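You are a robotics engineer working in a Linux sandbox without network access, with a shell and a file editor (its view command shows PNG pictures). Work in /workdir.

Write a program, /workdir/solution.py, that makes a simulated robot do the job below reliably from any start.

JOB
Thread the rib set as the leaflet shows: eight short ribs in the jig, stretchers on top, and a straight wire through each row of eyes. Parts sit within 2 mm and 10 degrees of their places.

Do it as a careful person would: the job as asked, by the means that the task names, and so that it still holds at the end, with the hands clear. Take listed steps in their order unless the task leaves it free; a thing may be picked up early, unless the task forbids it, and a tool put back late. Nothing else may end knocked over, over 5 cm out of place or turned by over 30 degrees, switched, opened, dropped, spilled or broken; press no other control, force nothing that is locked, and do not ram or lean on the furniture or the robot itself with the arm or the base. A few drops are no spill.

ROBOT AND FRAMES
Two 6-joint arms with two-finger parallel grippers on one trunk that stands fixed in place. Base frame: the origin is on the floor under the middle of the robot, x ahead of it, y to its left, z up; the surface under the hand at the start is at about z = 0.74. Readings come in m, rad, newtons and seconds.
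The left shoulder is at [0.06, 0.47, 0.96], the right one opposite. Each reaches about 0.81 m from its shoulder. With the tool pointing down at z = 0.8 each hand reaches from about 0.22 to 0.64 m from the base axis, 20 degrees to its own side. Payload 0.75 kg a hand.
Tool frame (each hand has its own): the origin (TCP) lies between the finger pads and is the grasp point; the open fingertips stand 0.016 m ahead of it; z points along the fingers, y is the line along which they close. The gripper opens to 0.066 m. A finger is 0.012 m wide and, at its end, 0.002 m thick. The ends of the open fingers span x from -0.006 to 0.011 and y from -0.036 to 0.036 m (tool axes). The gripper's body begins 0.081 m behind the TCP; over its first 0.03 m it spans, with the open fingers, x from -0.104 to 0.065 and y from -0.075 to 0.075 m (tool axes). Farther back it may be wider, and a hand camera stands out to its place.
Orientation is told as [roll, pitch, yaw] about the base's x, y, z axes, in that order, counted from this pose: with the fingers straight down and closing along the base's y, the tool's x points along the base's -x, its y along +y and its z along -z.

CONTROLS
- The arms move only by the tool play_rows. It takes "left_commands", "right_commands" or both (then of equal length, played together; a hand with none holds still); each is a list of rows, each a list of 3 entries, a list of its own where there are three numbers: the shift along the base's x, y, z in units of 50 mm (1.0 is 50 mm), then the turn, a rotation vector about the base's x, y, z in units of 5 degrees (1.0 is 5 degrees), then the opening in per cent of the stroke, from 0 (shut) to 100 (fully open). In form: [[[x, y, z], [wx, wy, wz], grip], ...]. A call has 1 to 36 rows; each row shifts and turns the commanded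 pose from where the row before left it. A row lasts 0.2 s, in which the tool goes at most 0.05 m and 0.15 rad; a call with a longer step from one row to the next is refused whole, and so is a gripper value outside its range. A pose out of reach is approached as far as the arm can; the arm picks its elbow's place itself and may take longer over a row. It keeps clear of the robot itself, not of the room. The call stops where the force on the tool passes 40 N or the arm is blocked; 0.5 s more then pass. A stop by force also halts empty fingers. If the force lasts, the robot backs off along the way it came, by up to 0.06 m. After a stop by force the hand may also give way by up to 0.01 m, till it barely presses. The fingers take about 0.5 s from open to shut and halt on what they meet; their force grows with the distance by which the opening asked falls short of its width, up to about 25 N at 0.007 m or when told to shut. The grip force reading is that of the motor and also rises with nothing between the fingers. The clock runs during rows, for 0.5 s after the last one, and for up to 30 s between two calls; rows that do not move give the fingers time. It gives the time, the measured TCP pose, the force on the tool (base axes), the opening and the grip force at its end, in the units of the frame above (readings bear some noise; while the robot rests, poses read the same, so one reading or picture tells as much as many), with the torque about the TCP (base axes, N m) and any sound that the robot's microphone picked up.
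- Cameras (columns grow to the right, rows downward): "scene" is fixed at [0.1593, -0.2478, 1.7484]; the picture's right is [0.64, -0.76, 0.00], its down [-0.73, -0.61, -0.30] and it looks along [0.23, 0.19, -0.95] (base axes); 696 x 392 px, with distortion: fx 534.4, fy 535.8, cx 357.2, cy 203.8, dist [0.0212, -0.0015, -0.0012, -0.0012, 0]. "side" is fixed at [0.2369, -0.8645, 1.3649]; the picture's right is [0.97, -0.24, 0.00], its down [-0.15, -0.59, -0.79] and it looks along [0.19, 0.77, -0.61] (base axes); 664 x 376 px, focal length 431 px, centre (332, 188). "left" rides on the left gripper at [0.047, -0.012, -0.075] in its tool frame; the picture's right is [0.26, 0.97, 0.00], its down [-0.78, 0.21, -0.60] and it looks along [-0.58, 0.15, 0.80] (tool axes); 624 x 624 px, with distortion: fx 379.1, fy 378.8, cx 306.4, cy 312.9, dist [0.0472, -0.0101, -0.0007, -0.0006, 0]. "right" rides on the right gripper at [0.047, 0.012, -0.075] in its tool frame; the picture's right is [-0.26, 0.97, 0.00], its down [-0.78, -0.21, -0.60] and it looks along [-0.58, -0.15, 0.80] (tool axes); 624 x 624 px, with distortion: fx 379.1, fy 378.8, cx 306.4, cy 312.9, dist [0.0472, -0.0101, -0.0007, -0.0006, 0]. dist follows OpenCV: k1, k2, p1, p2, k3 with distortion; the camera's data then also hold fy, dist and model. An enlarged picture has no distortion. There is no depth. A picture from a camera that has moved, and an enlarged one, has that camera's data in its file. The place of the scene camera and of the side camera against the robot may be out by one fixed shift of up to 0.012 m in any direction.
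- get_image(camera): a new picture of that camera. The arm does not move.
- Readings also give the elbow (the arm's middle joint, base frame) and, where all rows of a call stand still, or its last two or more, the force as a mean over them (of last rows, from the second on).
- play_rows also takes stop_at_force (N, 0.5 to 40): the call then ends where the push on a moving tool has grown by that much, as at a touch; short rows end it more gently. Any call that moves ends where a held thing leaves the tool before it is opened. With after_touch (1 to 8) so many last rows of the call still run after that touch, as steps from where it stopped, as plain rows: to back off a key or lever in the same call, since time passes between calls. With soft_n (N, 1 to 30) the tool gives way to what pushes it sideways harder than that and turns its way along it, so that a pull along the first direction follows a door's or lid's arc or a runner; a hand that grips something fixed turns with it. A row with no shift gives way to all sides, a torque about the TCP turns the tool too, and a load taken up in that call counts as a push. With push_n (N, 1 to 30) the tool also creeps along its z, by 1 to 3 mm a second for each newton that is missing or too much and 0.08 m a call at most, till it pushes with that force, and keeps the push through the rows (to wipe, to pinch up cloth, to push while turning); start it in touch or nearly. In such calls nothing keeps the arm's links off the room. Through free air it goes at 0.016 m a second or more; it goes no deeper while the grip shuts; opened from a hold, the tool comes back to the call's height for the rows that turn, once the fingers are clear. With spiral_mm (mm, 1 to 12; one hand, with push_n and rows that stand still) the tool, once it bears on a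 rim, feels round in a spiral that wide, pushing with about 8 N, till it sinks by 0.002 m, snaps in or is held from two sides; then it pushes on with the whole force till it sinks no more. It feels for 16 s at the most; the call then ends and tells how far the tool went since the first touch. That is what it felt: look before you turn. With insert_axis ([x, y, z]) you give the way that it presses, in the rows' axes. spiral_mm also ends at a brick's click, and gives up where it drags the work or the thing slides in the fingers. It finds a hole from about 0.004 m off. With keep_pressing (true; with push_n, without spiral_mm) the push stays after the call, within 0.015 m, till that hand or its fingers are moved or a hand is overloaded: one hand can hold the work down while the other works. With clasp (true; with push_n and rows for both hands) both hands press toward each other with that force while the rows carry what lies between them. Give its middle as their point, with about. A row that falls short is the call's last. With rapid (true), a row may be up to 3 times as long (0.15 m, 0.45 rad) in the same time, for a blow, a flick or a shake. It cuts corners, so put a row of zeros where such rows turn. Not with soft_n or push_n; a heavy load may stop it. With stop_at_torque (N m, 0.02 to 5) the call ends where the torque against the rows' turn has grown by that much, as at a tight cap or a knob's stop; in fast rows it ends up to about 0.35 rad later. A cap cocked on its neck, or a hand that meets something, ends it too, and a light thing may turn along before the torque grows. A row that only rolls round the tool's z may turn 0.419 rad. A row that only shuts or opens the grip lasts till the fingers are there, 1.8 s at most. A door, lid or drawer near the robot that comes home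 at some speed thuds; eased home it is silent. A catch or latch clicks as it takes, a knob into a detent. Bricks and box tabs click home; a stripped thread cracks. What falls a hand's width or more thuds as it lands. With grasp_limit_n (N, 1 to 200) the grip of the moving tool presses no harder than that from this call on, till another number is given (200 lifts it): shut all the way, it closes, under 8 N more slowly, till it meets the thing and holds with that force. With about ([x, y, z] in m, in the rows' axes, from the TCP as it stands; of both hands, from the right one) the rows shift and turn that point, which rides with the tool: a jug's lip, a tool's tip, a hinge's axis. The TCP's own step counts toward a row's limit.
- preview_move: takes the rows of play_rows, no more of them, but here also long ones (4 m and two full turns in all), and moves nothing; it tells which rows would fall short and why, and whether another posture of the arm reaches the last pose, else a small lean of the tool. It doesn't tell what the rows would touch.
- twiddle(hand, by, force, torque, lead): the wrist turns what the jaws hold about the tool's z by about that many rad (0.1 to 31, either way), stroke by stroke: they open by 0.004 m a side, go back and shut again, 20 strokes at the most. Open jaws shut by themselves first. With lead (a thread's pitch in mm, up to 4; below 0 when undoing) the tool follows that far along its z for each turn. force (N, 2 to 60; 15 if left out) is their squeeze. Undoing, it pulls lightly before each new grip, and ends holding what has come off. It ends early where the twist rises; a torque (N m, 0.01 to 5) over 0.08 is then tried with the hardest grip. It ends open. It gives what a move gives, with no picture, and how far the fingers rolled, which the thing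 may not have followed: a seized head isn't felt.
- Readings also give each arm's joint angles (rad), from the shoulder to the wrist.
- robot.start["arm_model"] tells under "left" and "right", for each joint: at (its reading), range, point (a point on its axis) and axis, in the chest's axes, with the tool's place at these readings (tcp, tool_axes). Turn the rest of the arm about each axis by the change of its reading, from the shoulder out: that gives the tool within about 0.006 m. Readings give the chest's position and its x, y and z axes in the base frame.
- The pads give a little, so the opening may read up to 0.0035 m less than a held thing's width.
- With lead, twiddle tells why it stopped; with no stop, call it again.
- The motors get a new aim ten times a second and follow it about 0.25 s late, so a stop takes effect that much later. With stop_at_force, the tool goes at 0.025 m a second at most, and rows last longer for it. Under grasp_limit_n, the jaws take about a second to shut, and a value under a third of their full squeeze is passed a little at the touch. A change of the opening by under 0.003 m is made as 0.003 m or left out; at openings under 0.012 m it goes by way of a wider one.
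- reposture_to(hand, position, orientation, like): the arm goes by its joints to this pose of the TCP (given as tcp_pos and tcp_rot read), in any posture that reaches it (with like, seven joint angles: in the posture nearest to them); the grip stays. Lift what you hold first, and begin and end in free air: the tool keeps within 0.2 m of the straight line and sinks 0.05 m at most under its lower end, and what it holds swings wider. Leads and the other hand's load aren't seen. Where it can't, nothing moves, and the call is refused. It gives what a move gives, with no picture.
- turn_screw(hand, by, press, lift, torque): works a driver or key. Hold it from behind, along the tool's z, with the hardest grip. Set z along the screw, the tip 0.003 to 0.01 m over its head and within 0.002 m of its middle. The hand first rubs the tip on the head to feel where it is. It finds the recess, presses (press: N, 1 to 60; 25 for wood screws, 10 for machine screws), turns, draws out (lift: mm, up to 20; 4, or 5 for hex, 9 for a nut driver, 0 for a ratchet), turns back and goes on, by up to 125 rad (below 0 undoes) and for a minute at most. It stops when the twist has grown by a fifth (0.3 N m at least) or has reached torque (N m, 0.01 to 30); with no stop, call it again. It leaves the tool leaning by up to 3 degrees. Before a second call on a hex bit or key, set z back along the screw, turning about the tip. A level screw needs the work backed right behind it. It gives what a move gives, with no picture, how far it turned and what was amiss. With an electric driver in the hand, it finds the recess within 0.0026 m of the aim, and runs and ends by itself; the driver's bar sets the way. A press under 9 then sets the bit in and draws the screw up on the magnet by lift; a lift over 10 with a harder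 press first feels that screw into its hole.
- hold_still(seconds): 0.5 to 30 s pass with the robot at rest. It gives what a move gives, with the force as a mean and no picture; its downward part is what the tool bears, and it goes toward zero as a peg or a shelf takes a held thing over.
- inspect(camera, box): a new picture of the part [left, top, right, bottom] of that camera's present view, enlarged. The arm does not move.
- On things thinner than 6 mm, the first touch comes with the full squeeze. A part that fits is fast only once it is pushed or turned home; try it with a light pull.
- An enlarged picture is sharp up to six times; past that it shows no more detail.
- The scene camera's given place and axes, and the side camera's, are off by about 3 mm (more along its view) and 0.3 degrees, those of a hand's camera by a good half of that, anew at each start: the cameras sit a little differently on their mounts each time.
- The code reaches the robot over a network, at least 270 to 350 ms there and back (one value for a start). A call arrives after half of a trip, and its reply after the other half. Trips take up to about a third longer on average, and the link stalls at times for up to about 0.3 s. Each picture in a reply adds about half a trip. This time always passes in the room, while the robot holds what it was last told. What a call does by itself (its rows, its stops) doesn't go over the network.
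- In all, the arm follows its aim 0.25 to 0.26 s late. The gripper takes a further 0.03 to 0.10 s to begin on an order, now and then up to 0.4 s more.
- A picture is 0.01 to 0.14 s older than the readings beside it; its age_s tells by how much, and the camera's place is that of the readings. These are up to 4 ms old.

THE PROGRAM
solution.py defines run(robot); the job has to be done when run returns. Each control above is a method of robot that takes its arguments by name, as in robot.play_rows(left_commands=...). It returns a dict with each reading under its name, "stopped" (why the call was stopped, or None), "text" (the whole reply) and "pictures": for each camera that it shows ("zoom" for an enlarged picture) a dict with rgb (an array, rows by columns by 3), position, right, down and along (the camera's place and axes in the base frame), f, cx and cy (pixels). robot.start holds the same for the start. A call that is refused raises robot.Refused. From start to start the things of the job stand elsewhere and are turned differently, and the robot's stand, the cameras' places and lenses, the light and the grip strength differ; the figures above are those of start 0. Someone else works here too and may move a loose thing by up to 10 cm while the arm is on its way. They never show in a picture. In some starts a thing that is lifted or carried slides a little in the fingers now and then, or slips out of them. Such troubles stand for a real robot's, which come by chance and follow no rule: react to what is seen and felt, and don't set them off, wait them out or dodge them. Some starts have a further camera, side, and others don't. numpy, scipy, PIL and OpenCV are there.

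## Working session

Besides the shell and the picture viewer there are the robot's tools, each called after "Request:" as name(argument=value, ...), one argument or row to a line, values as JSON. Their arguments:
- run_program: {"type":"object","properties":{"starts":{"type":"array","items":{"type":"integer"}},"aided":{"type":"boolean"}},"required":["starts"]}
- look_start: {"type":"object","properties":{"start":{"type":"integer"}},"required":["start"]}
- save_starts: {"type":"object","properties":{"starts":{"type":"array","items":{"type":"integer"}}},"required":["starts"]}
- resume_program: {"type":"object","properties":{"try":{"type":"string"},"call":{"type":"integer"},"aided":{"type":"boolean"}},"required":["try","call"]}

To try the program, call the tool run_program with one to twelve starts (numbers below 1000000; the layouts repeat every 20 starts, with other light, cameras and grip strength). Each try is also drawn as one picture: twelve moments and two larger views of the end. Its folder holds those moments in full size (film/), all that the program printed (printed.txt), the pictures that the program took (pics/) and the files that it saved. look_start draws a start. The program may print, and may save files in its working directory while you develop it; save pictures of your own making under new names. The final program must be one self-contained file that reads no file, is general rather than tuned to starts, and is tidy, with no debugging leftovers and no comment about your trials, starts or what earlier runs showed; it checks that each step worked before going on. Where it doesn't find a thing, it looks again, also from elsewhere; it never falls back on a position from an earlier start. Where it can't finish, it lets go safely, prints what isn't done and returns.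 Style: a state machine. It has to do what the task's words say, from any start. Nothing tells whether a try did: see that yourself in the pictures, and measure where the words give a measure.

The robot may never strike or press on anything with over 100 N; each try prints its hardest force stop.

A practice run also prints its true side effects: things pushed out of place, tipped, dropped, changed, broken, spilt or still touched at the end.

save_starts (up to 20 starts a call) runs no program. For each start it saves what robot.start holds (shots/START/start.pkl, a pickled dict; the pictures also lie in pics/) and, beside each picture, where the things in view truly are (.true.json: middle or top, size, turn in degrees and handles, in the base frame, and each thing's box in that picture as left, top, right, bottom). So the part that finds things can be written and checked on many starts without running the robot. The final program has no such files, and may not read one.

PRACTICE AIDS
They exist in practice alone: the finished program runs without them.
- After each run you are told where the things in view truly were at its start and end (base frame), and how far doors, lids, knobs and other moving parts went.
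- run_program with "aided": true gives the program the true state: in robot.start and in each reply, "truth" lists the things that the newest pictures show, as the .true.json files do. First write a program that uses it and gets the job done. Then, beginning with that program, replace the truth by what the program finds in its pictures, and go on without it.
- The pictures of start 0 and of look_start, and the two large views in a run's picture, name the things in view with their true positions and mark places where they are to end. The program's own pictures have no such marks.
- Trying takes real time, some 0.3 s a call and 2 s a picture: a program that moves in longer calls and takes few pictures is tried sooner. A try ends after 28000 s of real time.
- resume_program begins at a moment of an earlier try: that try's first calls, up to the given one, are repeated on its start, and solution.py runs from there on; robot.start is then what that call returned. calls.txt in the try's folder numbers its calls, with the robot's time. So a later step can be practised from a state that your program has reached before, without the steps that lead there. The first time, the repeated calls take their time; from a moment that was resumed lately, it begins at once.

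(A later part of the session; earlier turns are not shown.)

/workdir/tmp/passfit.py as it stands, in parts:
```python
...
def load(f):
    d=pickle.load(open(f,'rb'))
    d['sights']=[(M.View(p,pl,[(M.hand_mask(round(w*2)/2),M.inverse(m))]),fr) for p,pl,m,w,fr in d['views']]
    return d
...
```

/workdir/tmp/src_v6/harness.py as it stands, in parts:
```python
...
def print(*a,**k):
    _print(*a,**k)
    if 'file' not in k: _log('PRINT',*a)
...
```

View /workdir/tmp/ends0.png

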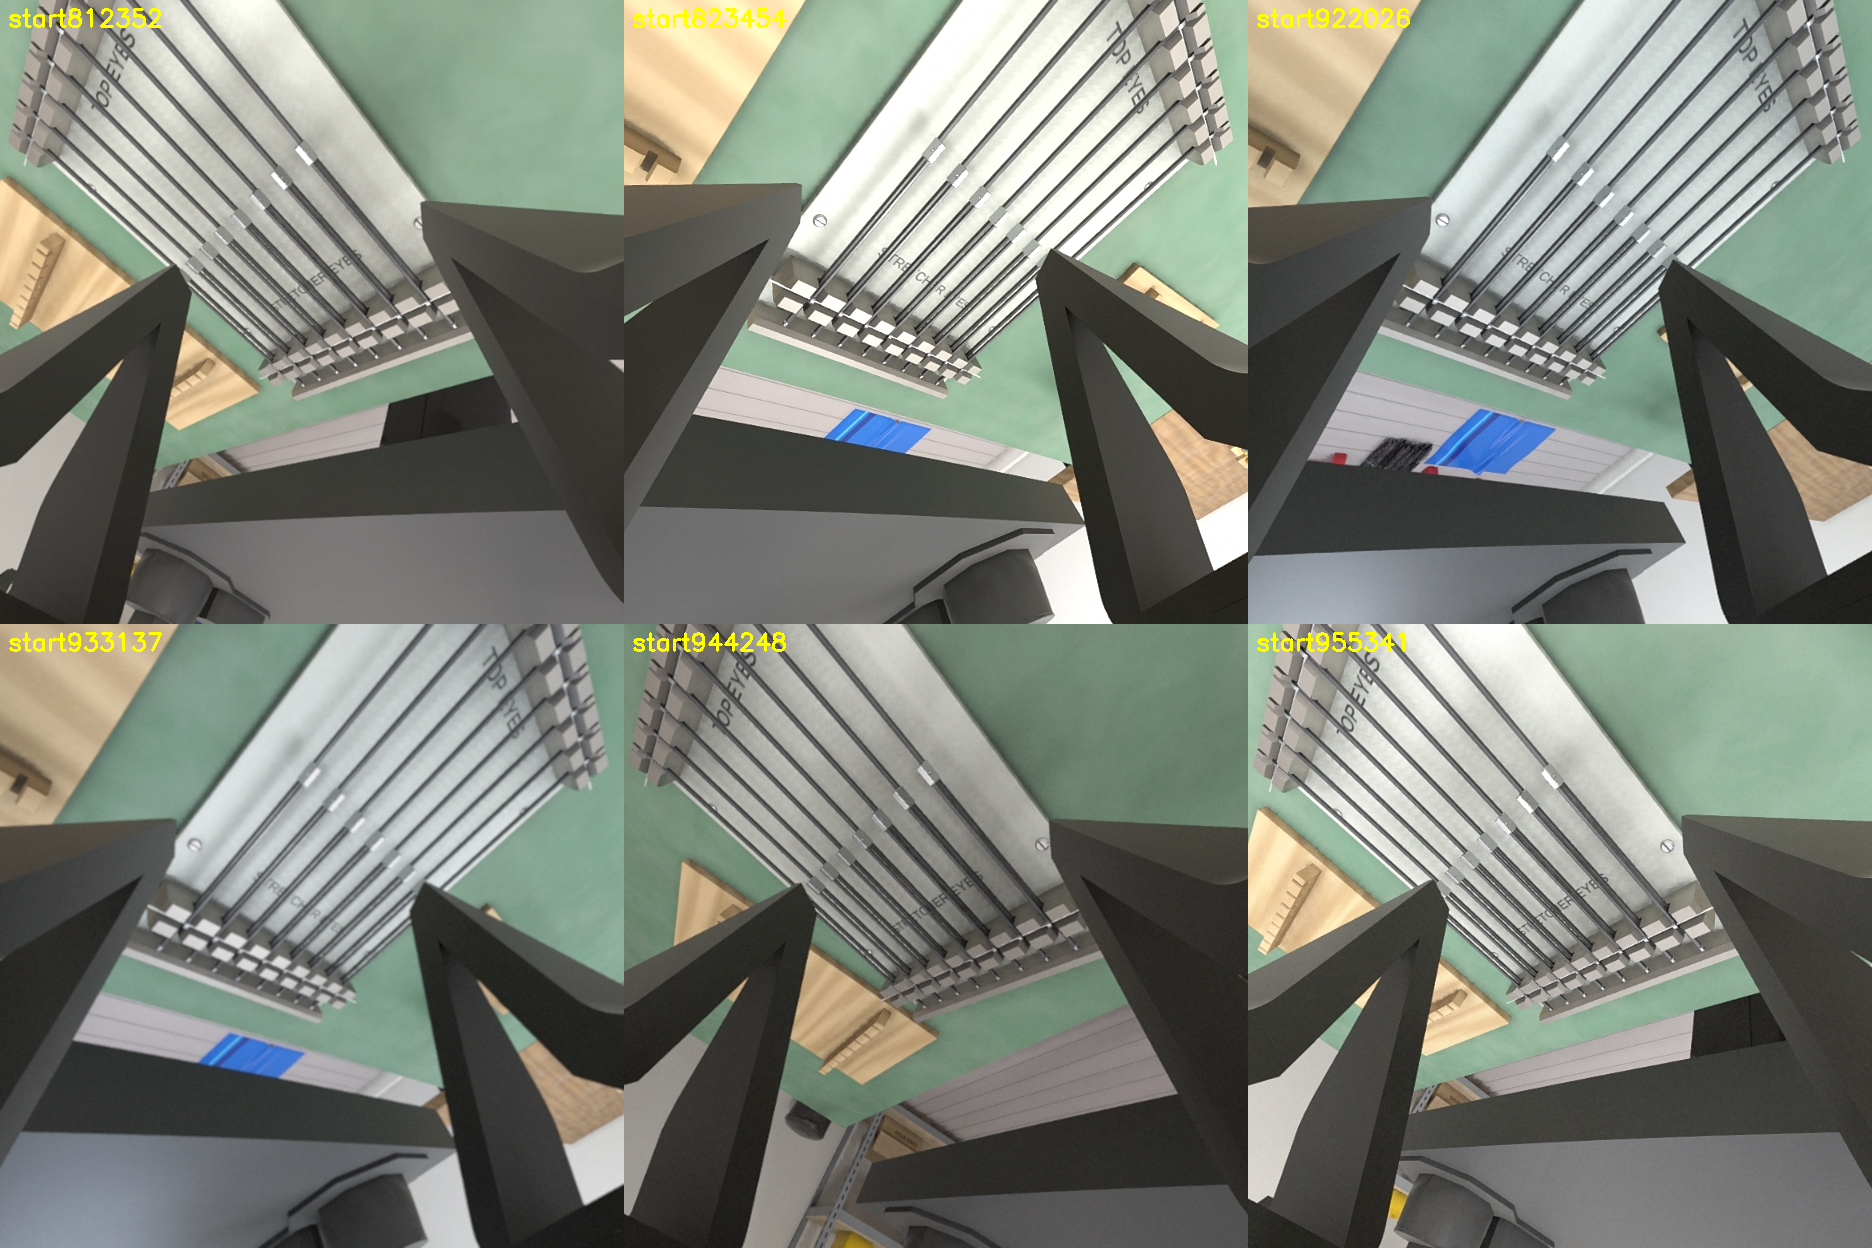

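View /workdir/tmp/ends1.png

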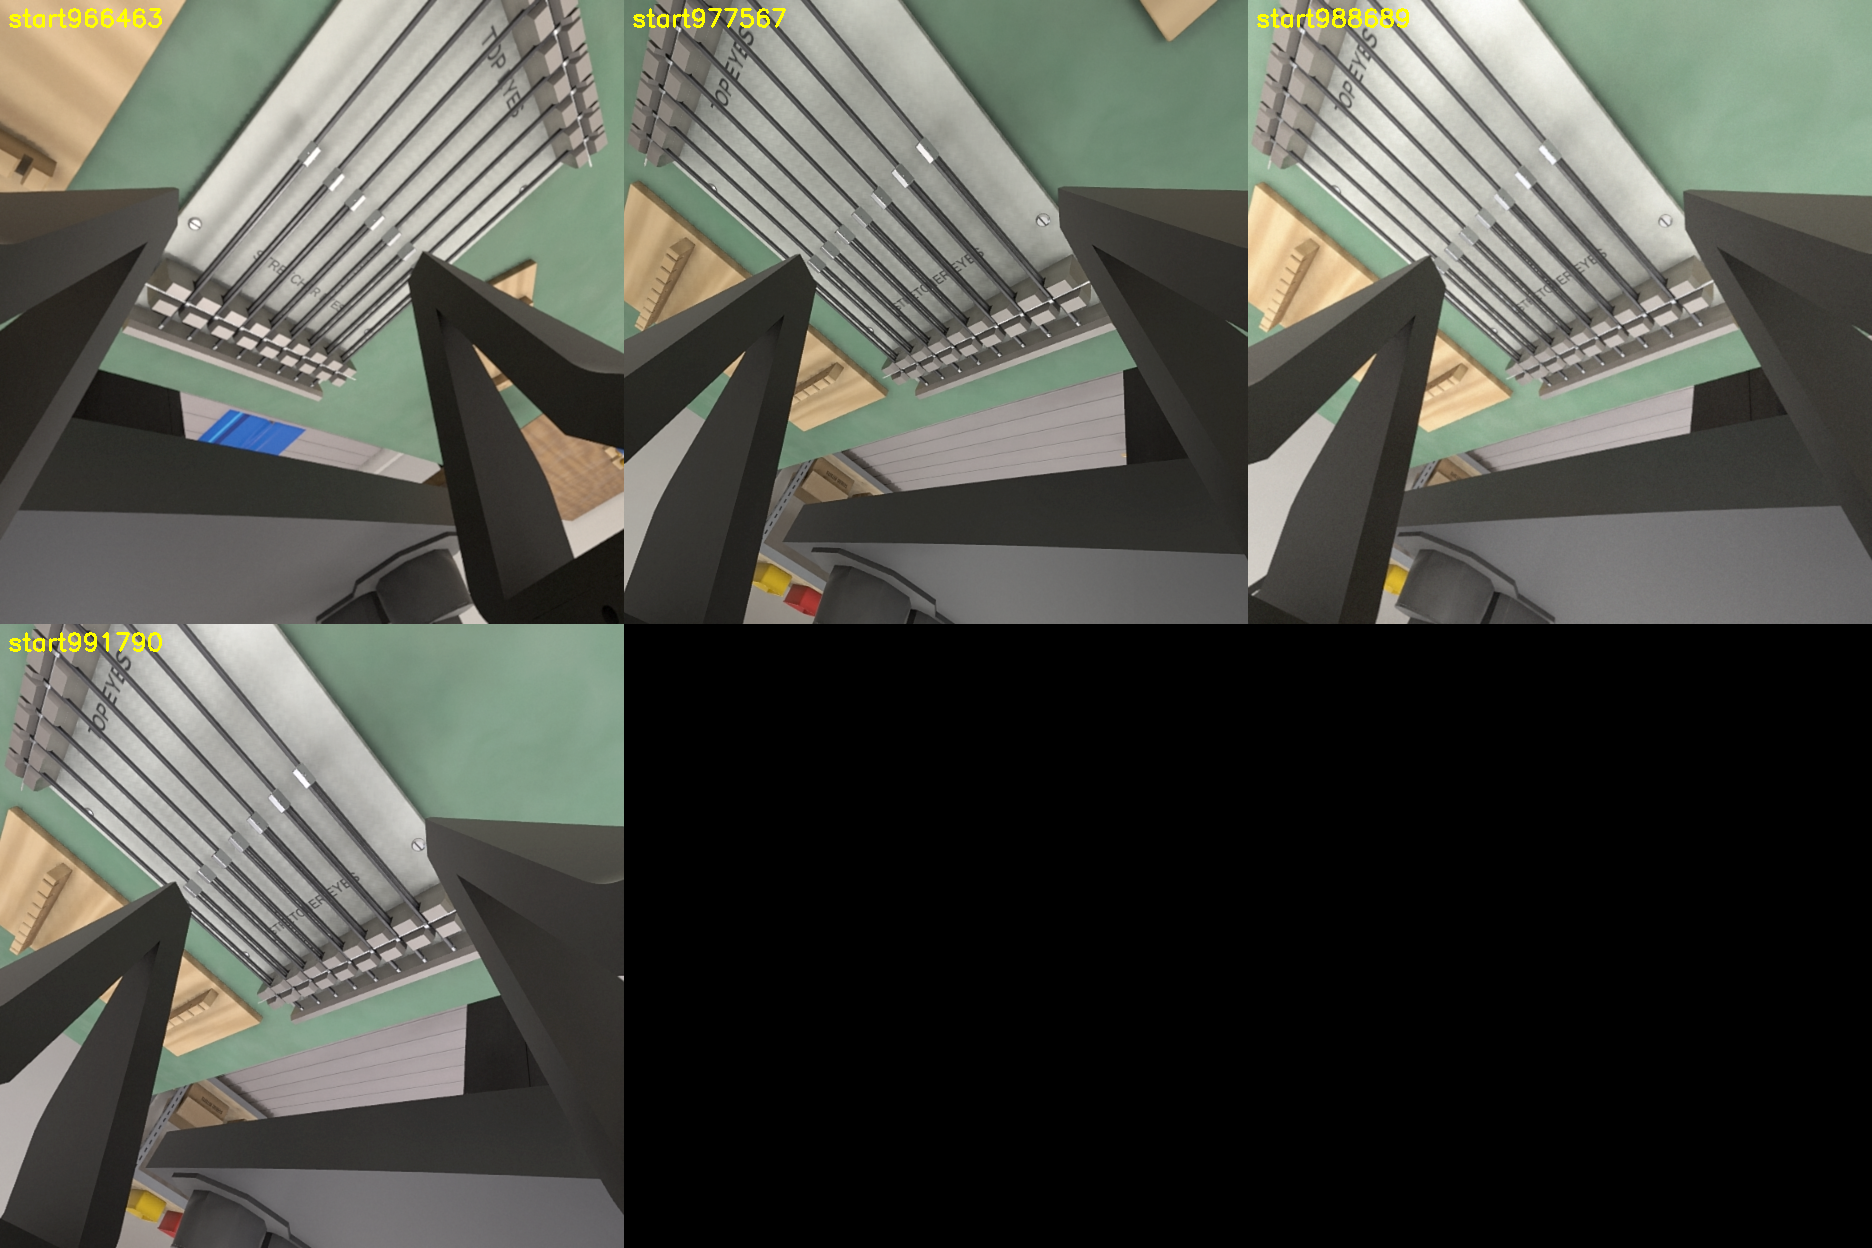

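```bash
cd /workdir && python3 -c "
import json
for f in ('scene','left','right'):
    d=json.load(open('shots/8/pics/000_%s.true.json'%f)); d=d if isinstance(d,list) else d.get('things',d)
    for x in d:
        if isinstance(x,dict) and 'jig' in x.get('name',''): print({k:x[k] for k in x if k in('centre','yaw','turn')})
"; cmp solution.py runs/064_start991790/solution.py && cmp solution.py runs/063_start822056/solution.py && echo "solution.py is the file that was tried"; grep -n "^import\|^from\|print(" solution.py; grep -niE "\b(trial|debug|todo|earlier run|start [0-9]|pickle|imwrite)" solution.py; python3 -m py_compile solution.py && echo compiles
```

```text
{'centre': [0.479, 0.038, 0.756], 'yaw': -102.0}
{'centre': [0.479, 0.038, 0.756], 'yaw': -102.0}
{'centre': [0.479, 0.038, 0.756], 'yaw': -102.0}
solution.py is the file that was tried
7:import contextlib
8:import functools
9:import itertools
11:import cv2
12:import numpy as np
13:from scipy.linalg import block_diag, cho_factor, cho_solve, eigh
14:from scipy.ndimage import gaussian_filter1d, maximum_filter1d
15:from scipy.optimize import linear_sum_assignment
16:from scipy.spatial import ConvexHull
17:from scipy.spatial.transform import Rotation
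1297:                print(f"Setback: {trouble}.")
1371:            print(f"Not done: the rib for slot {slot + 1} from the left.")
1373:            print(f"Not done: the wire through the {('top', 'stretcher')[row]} eyes.")
compiles
```

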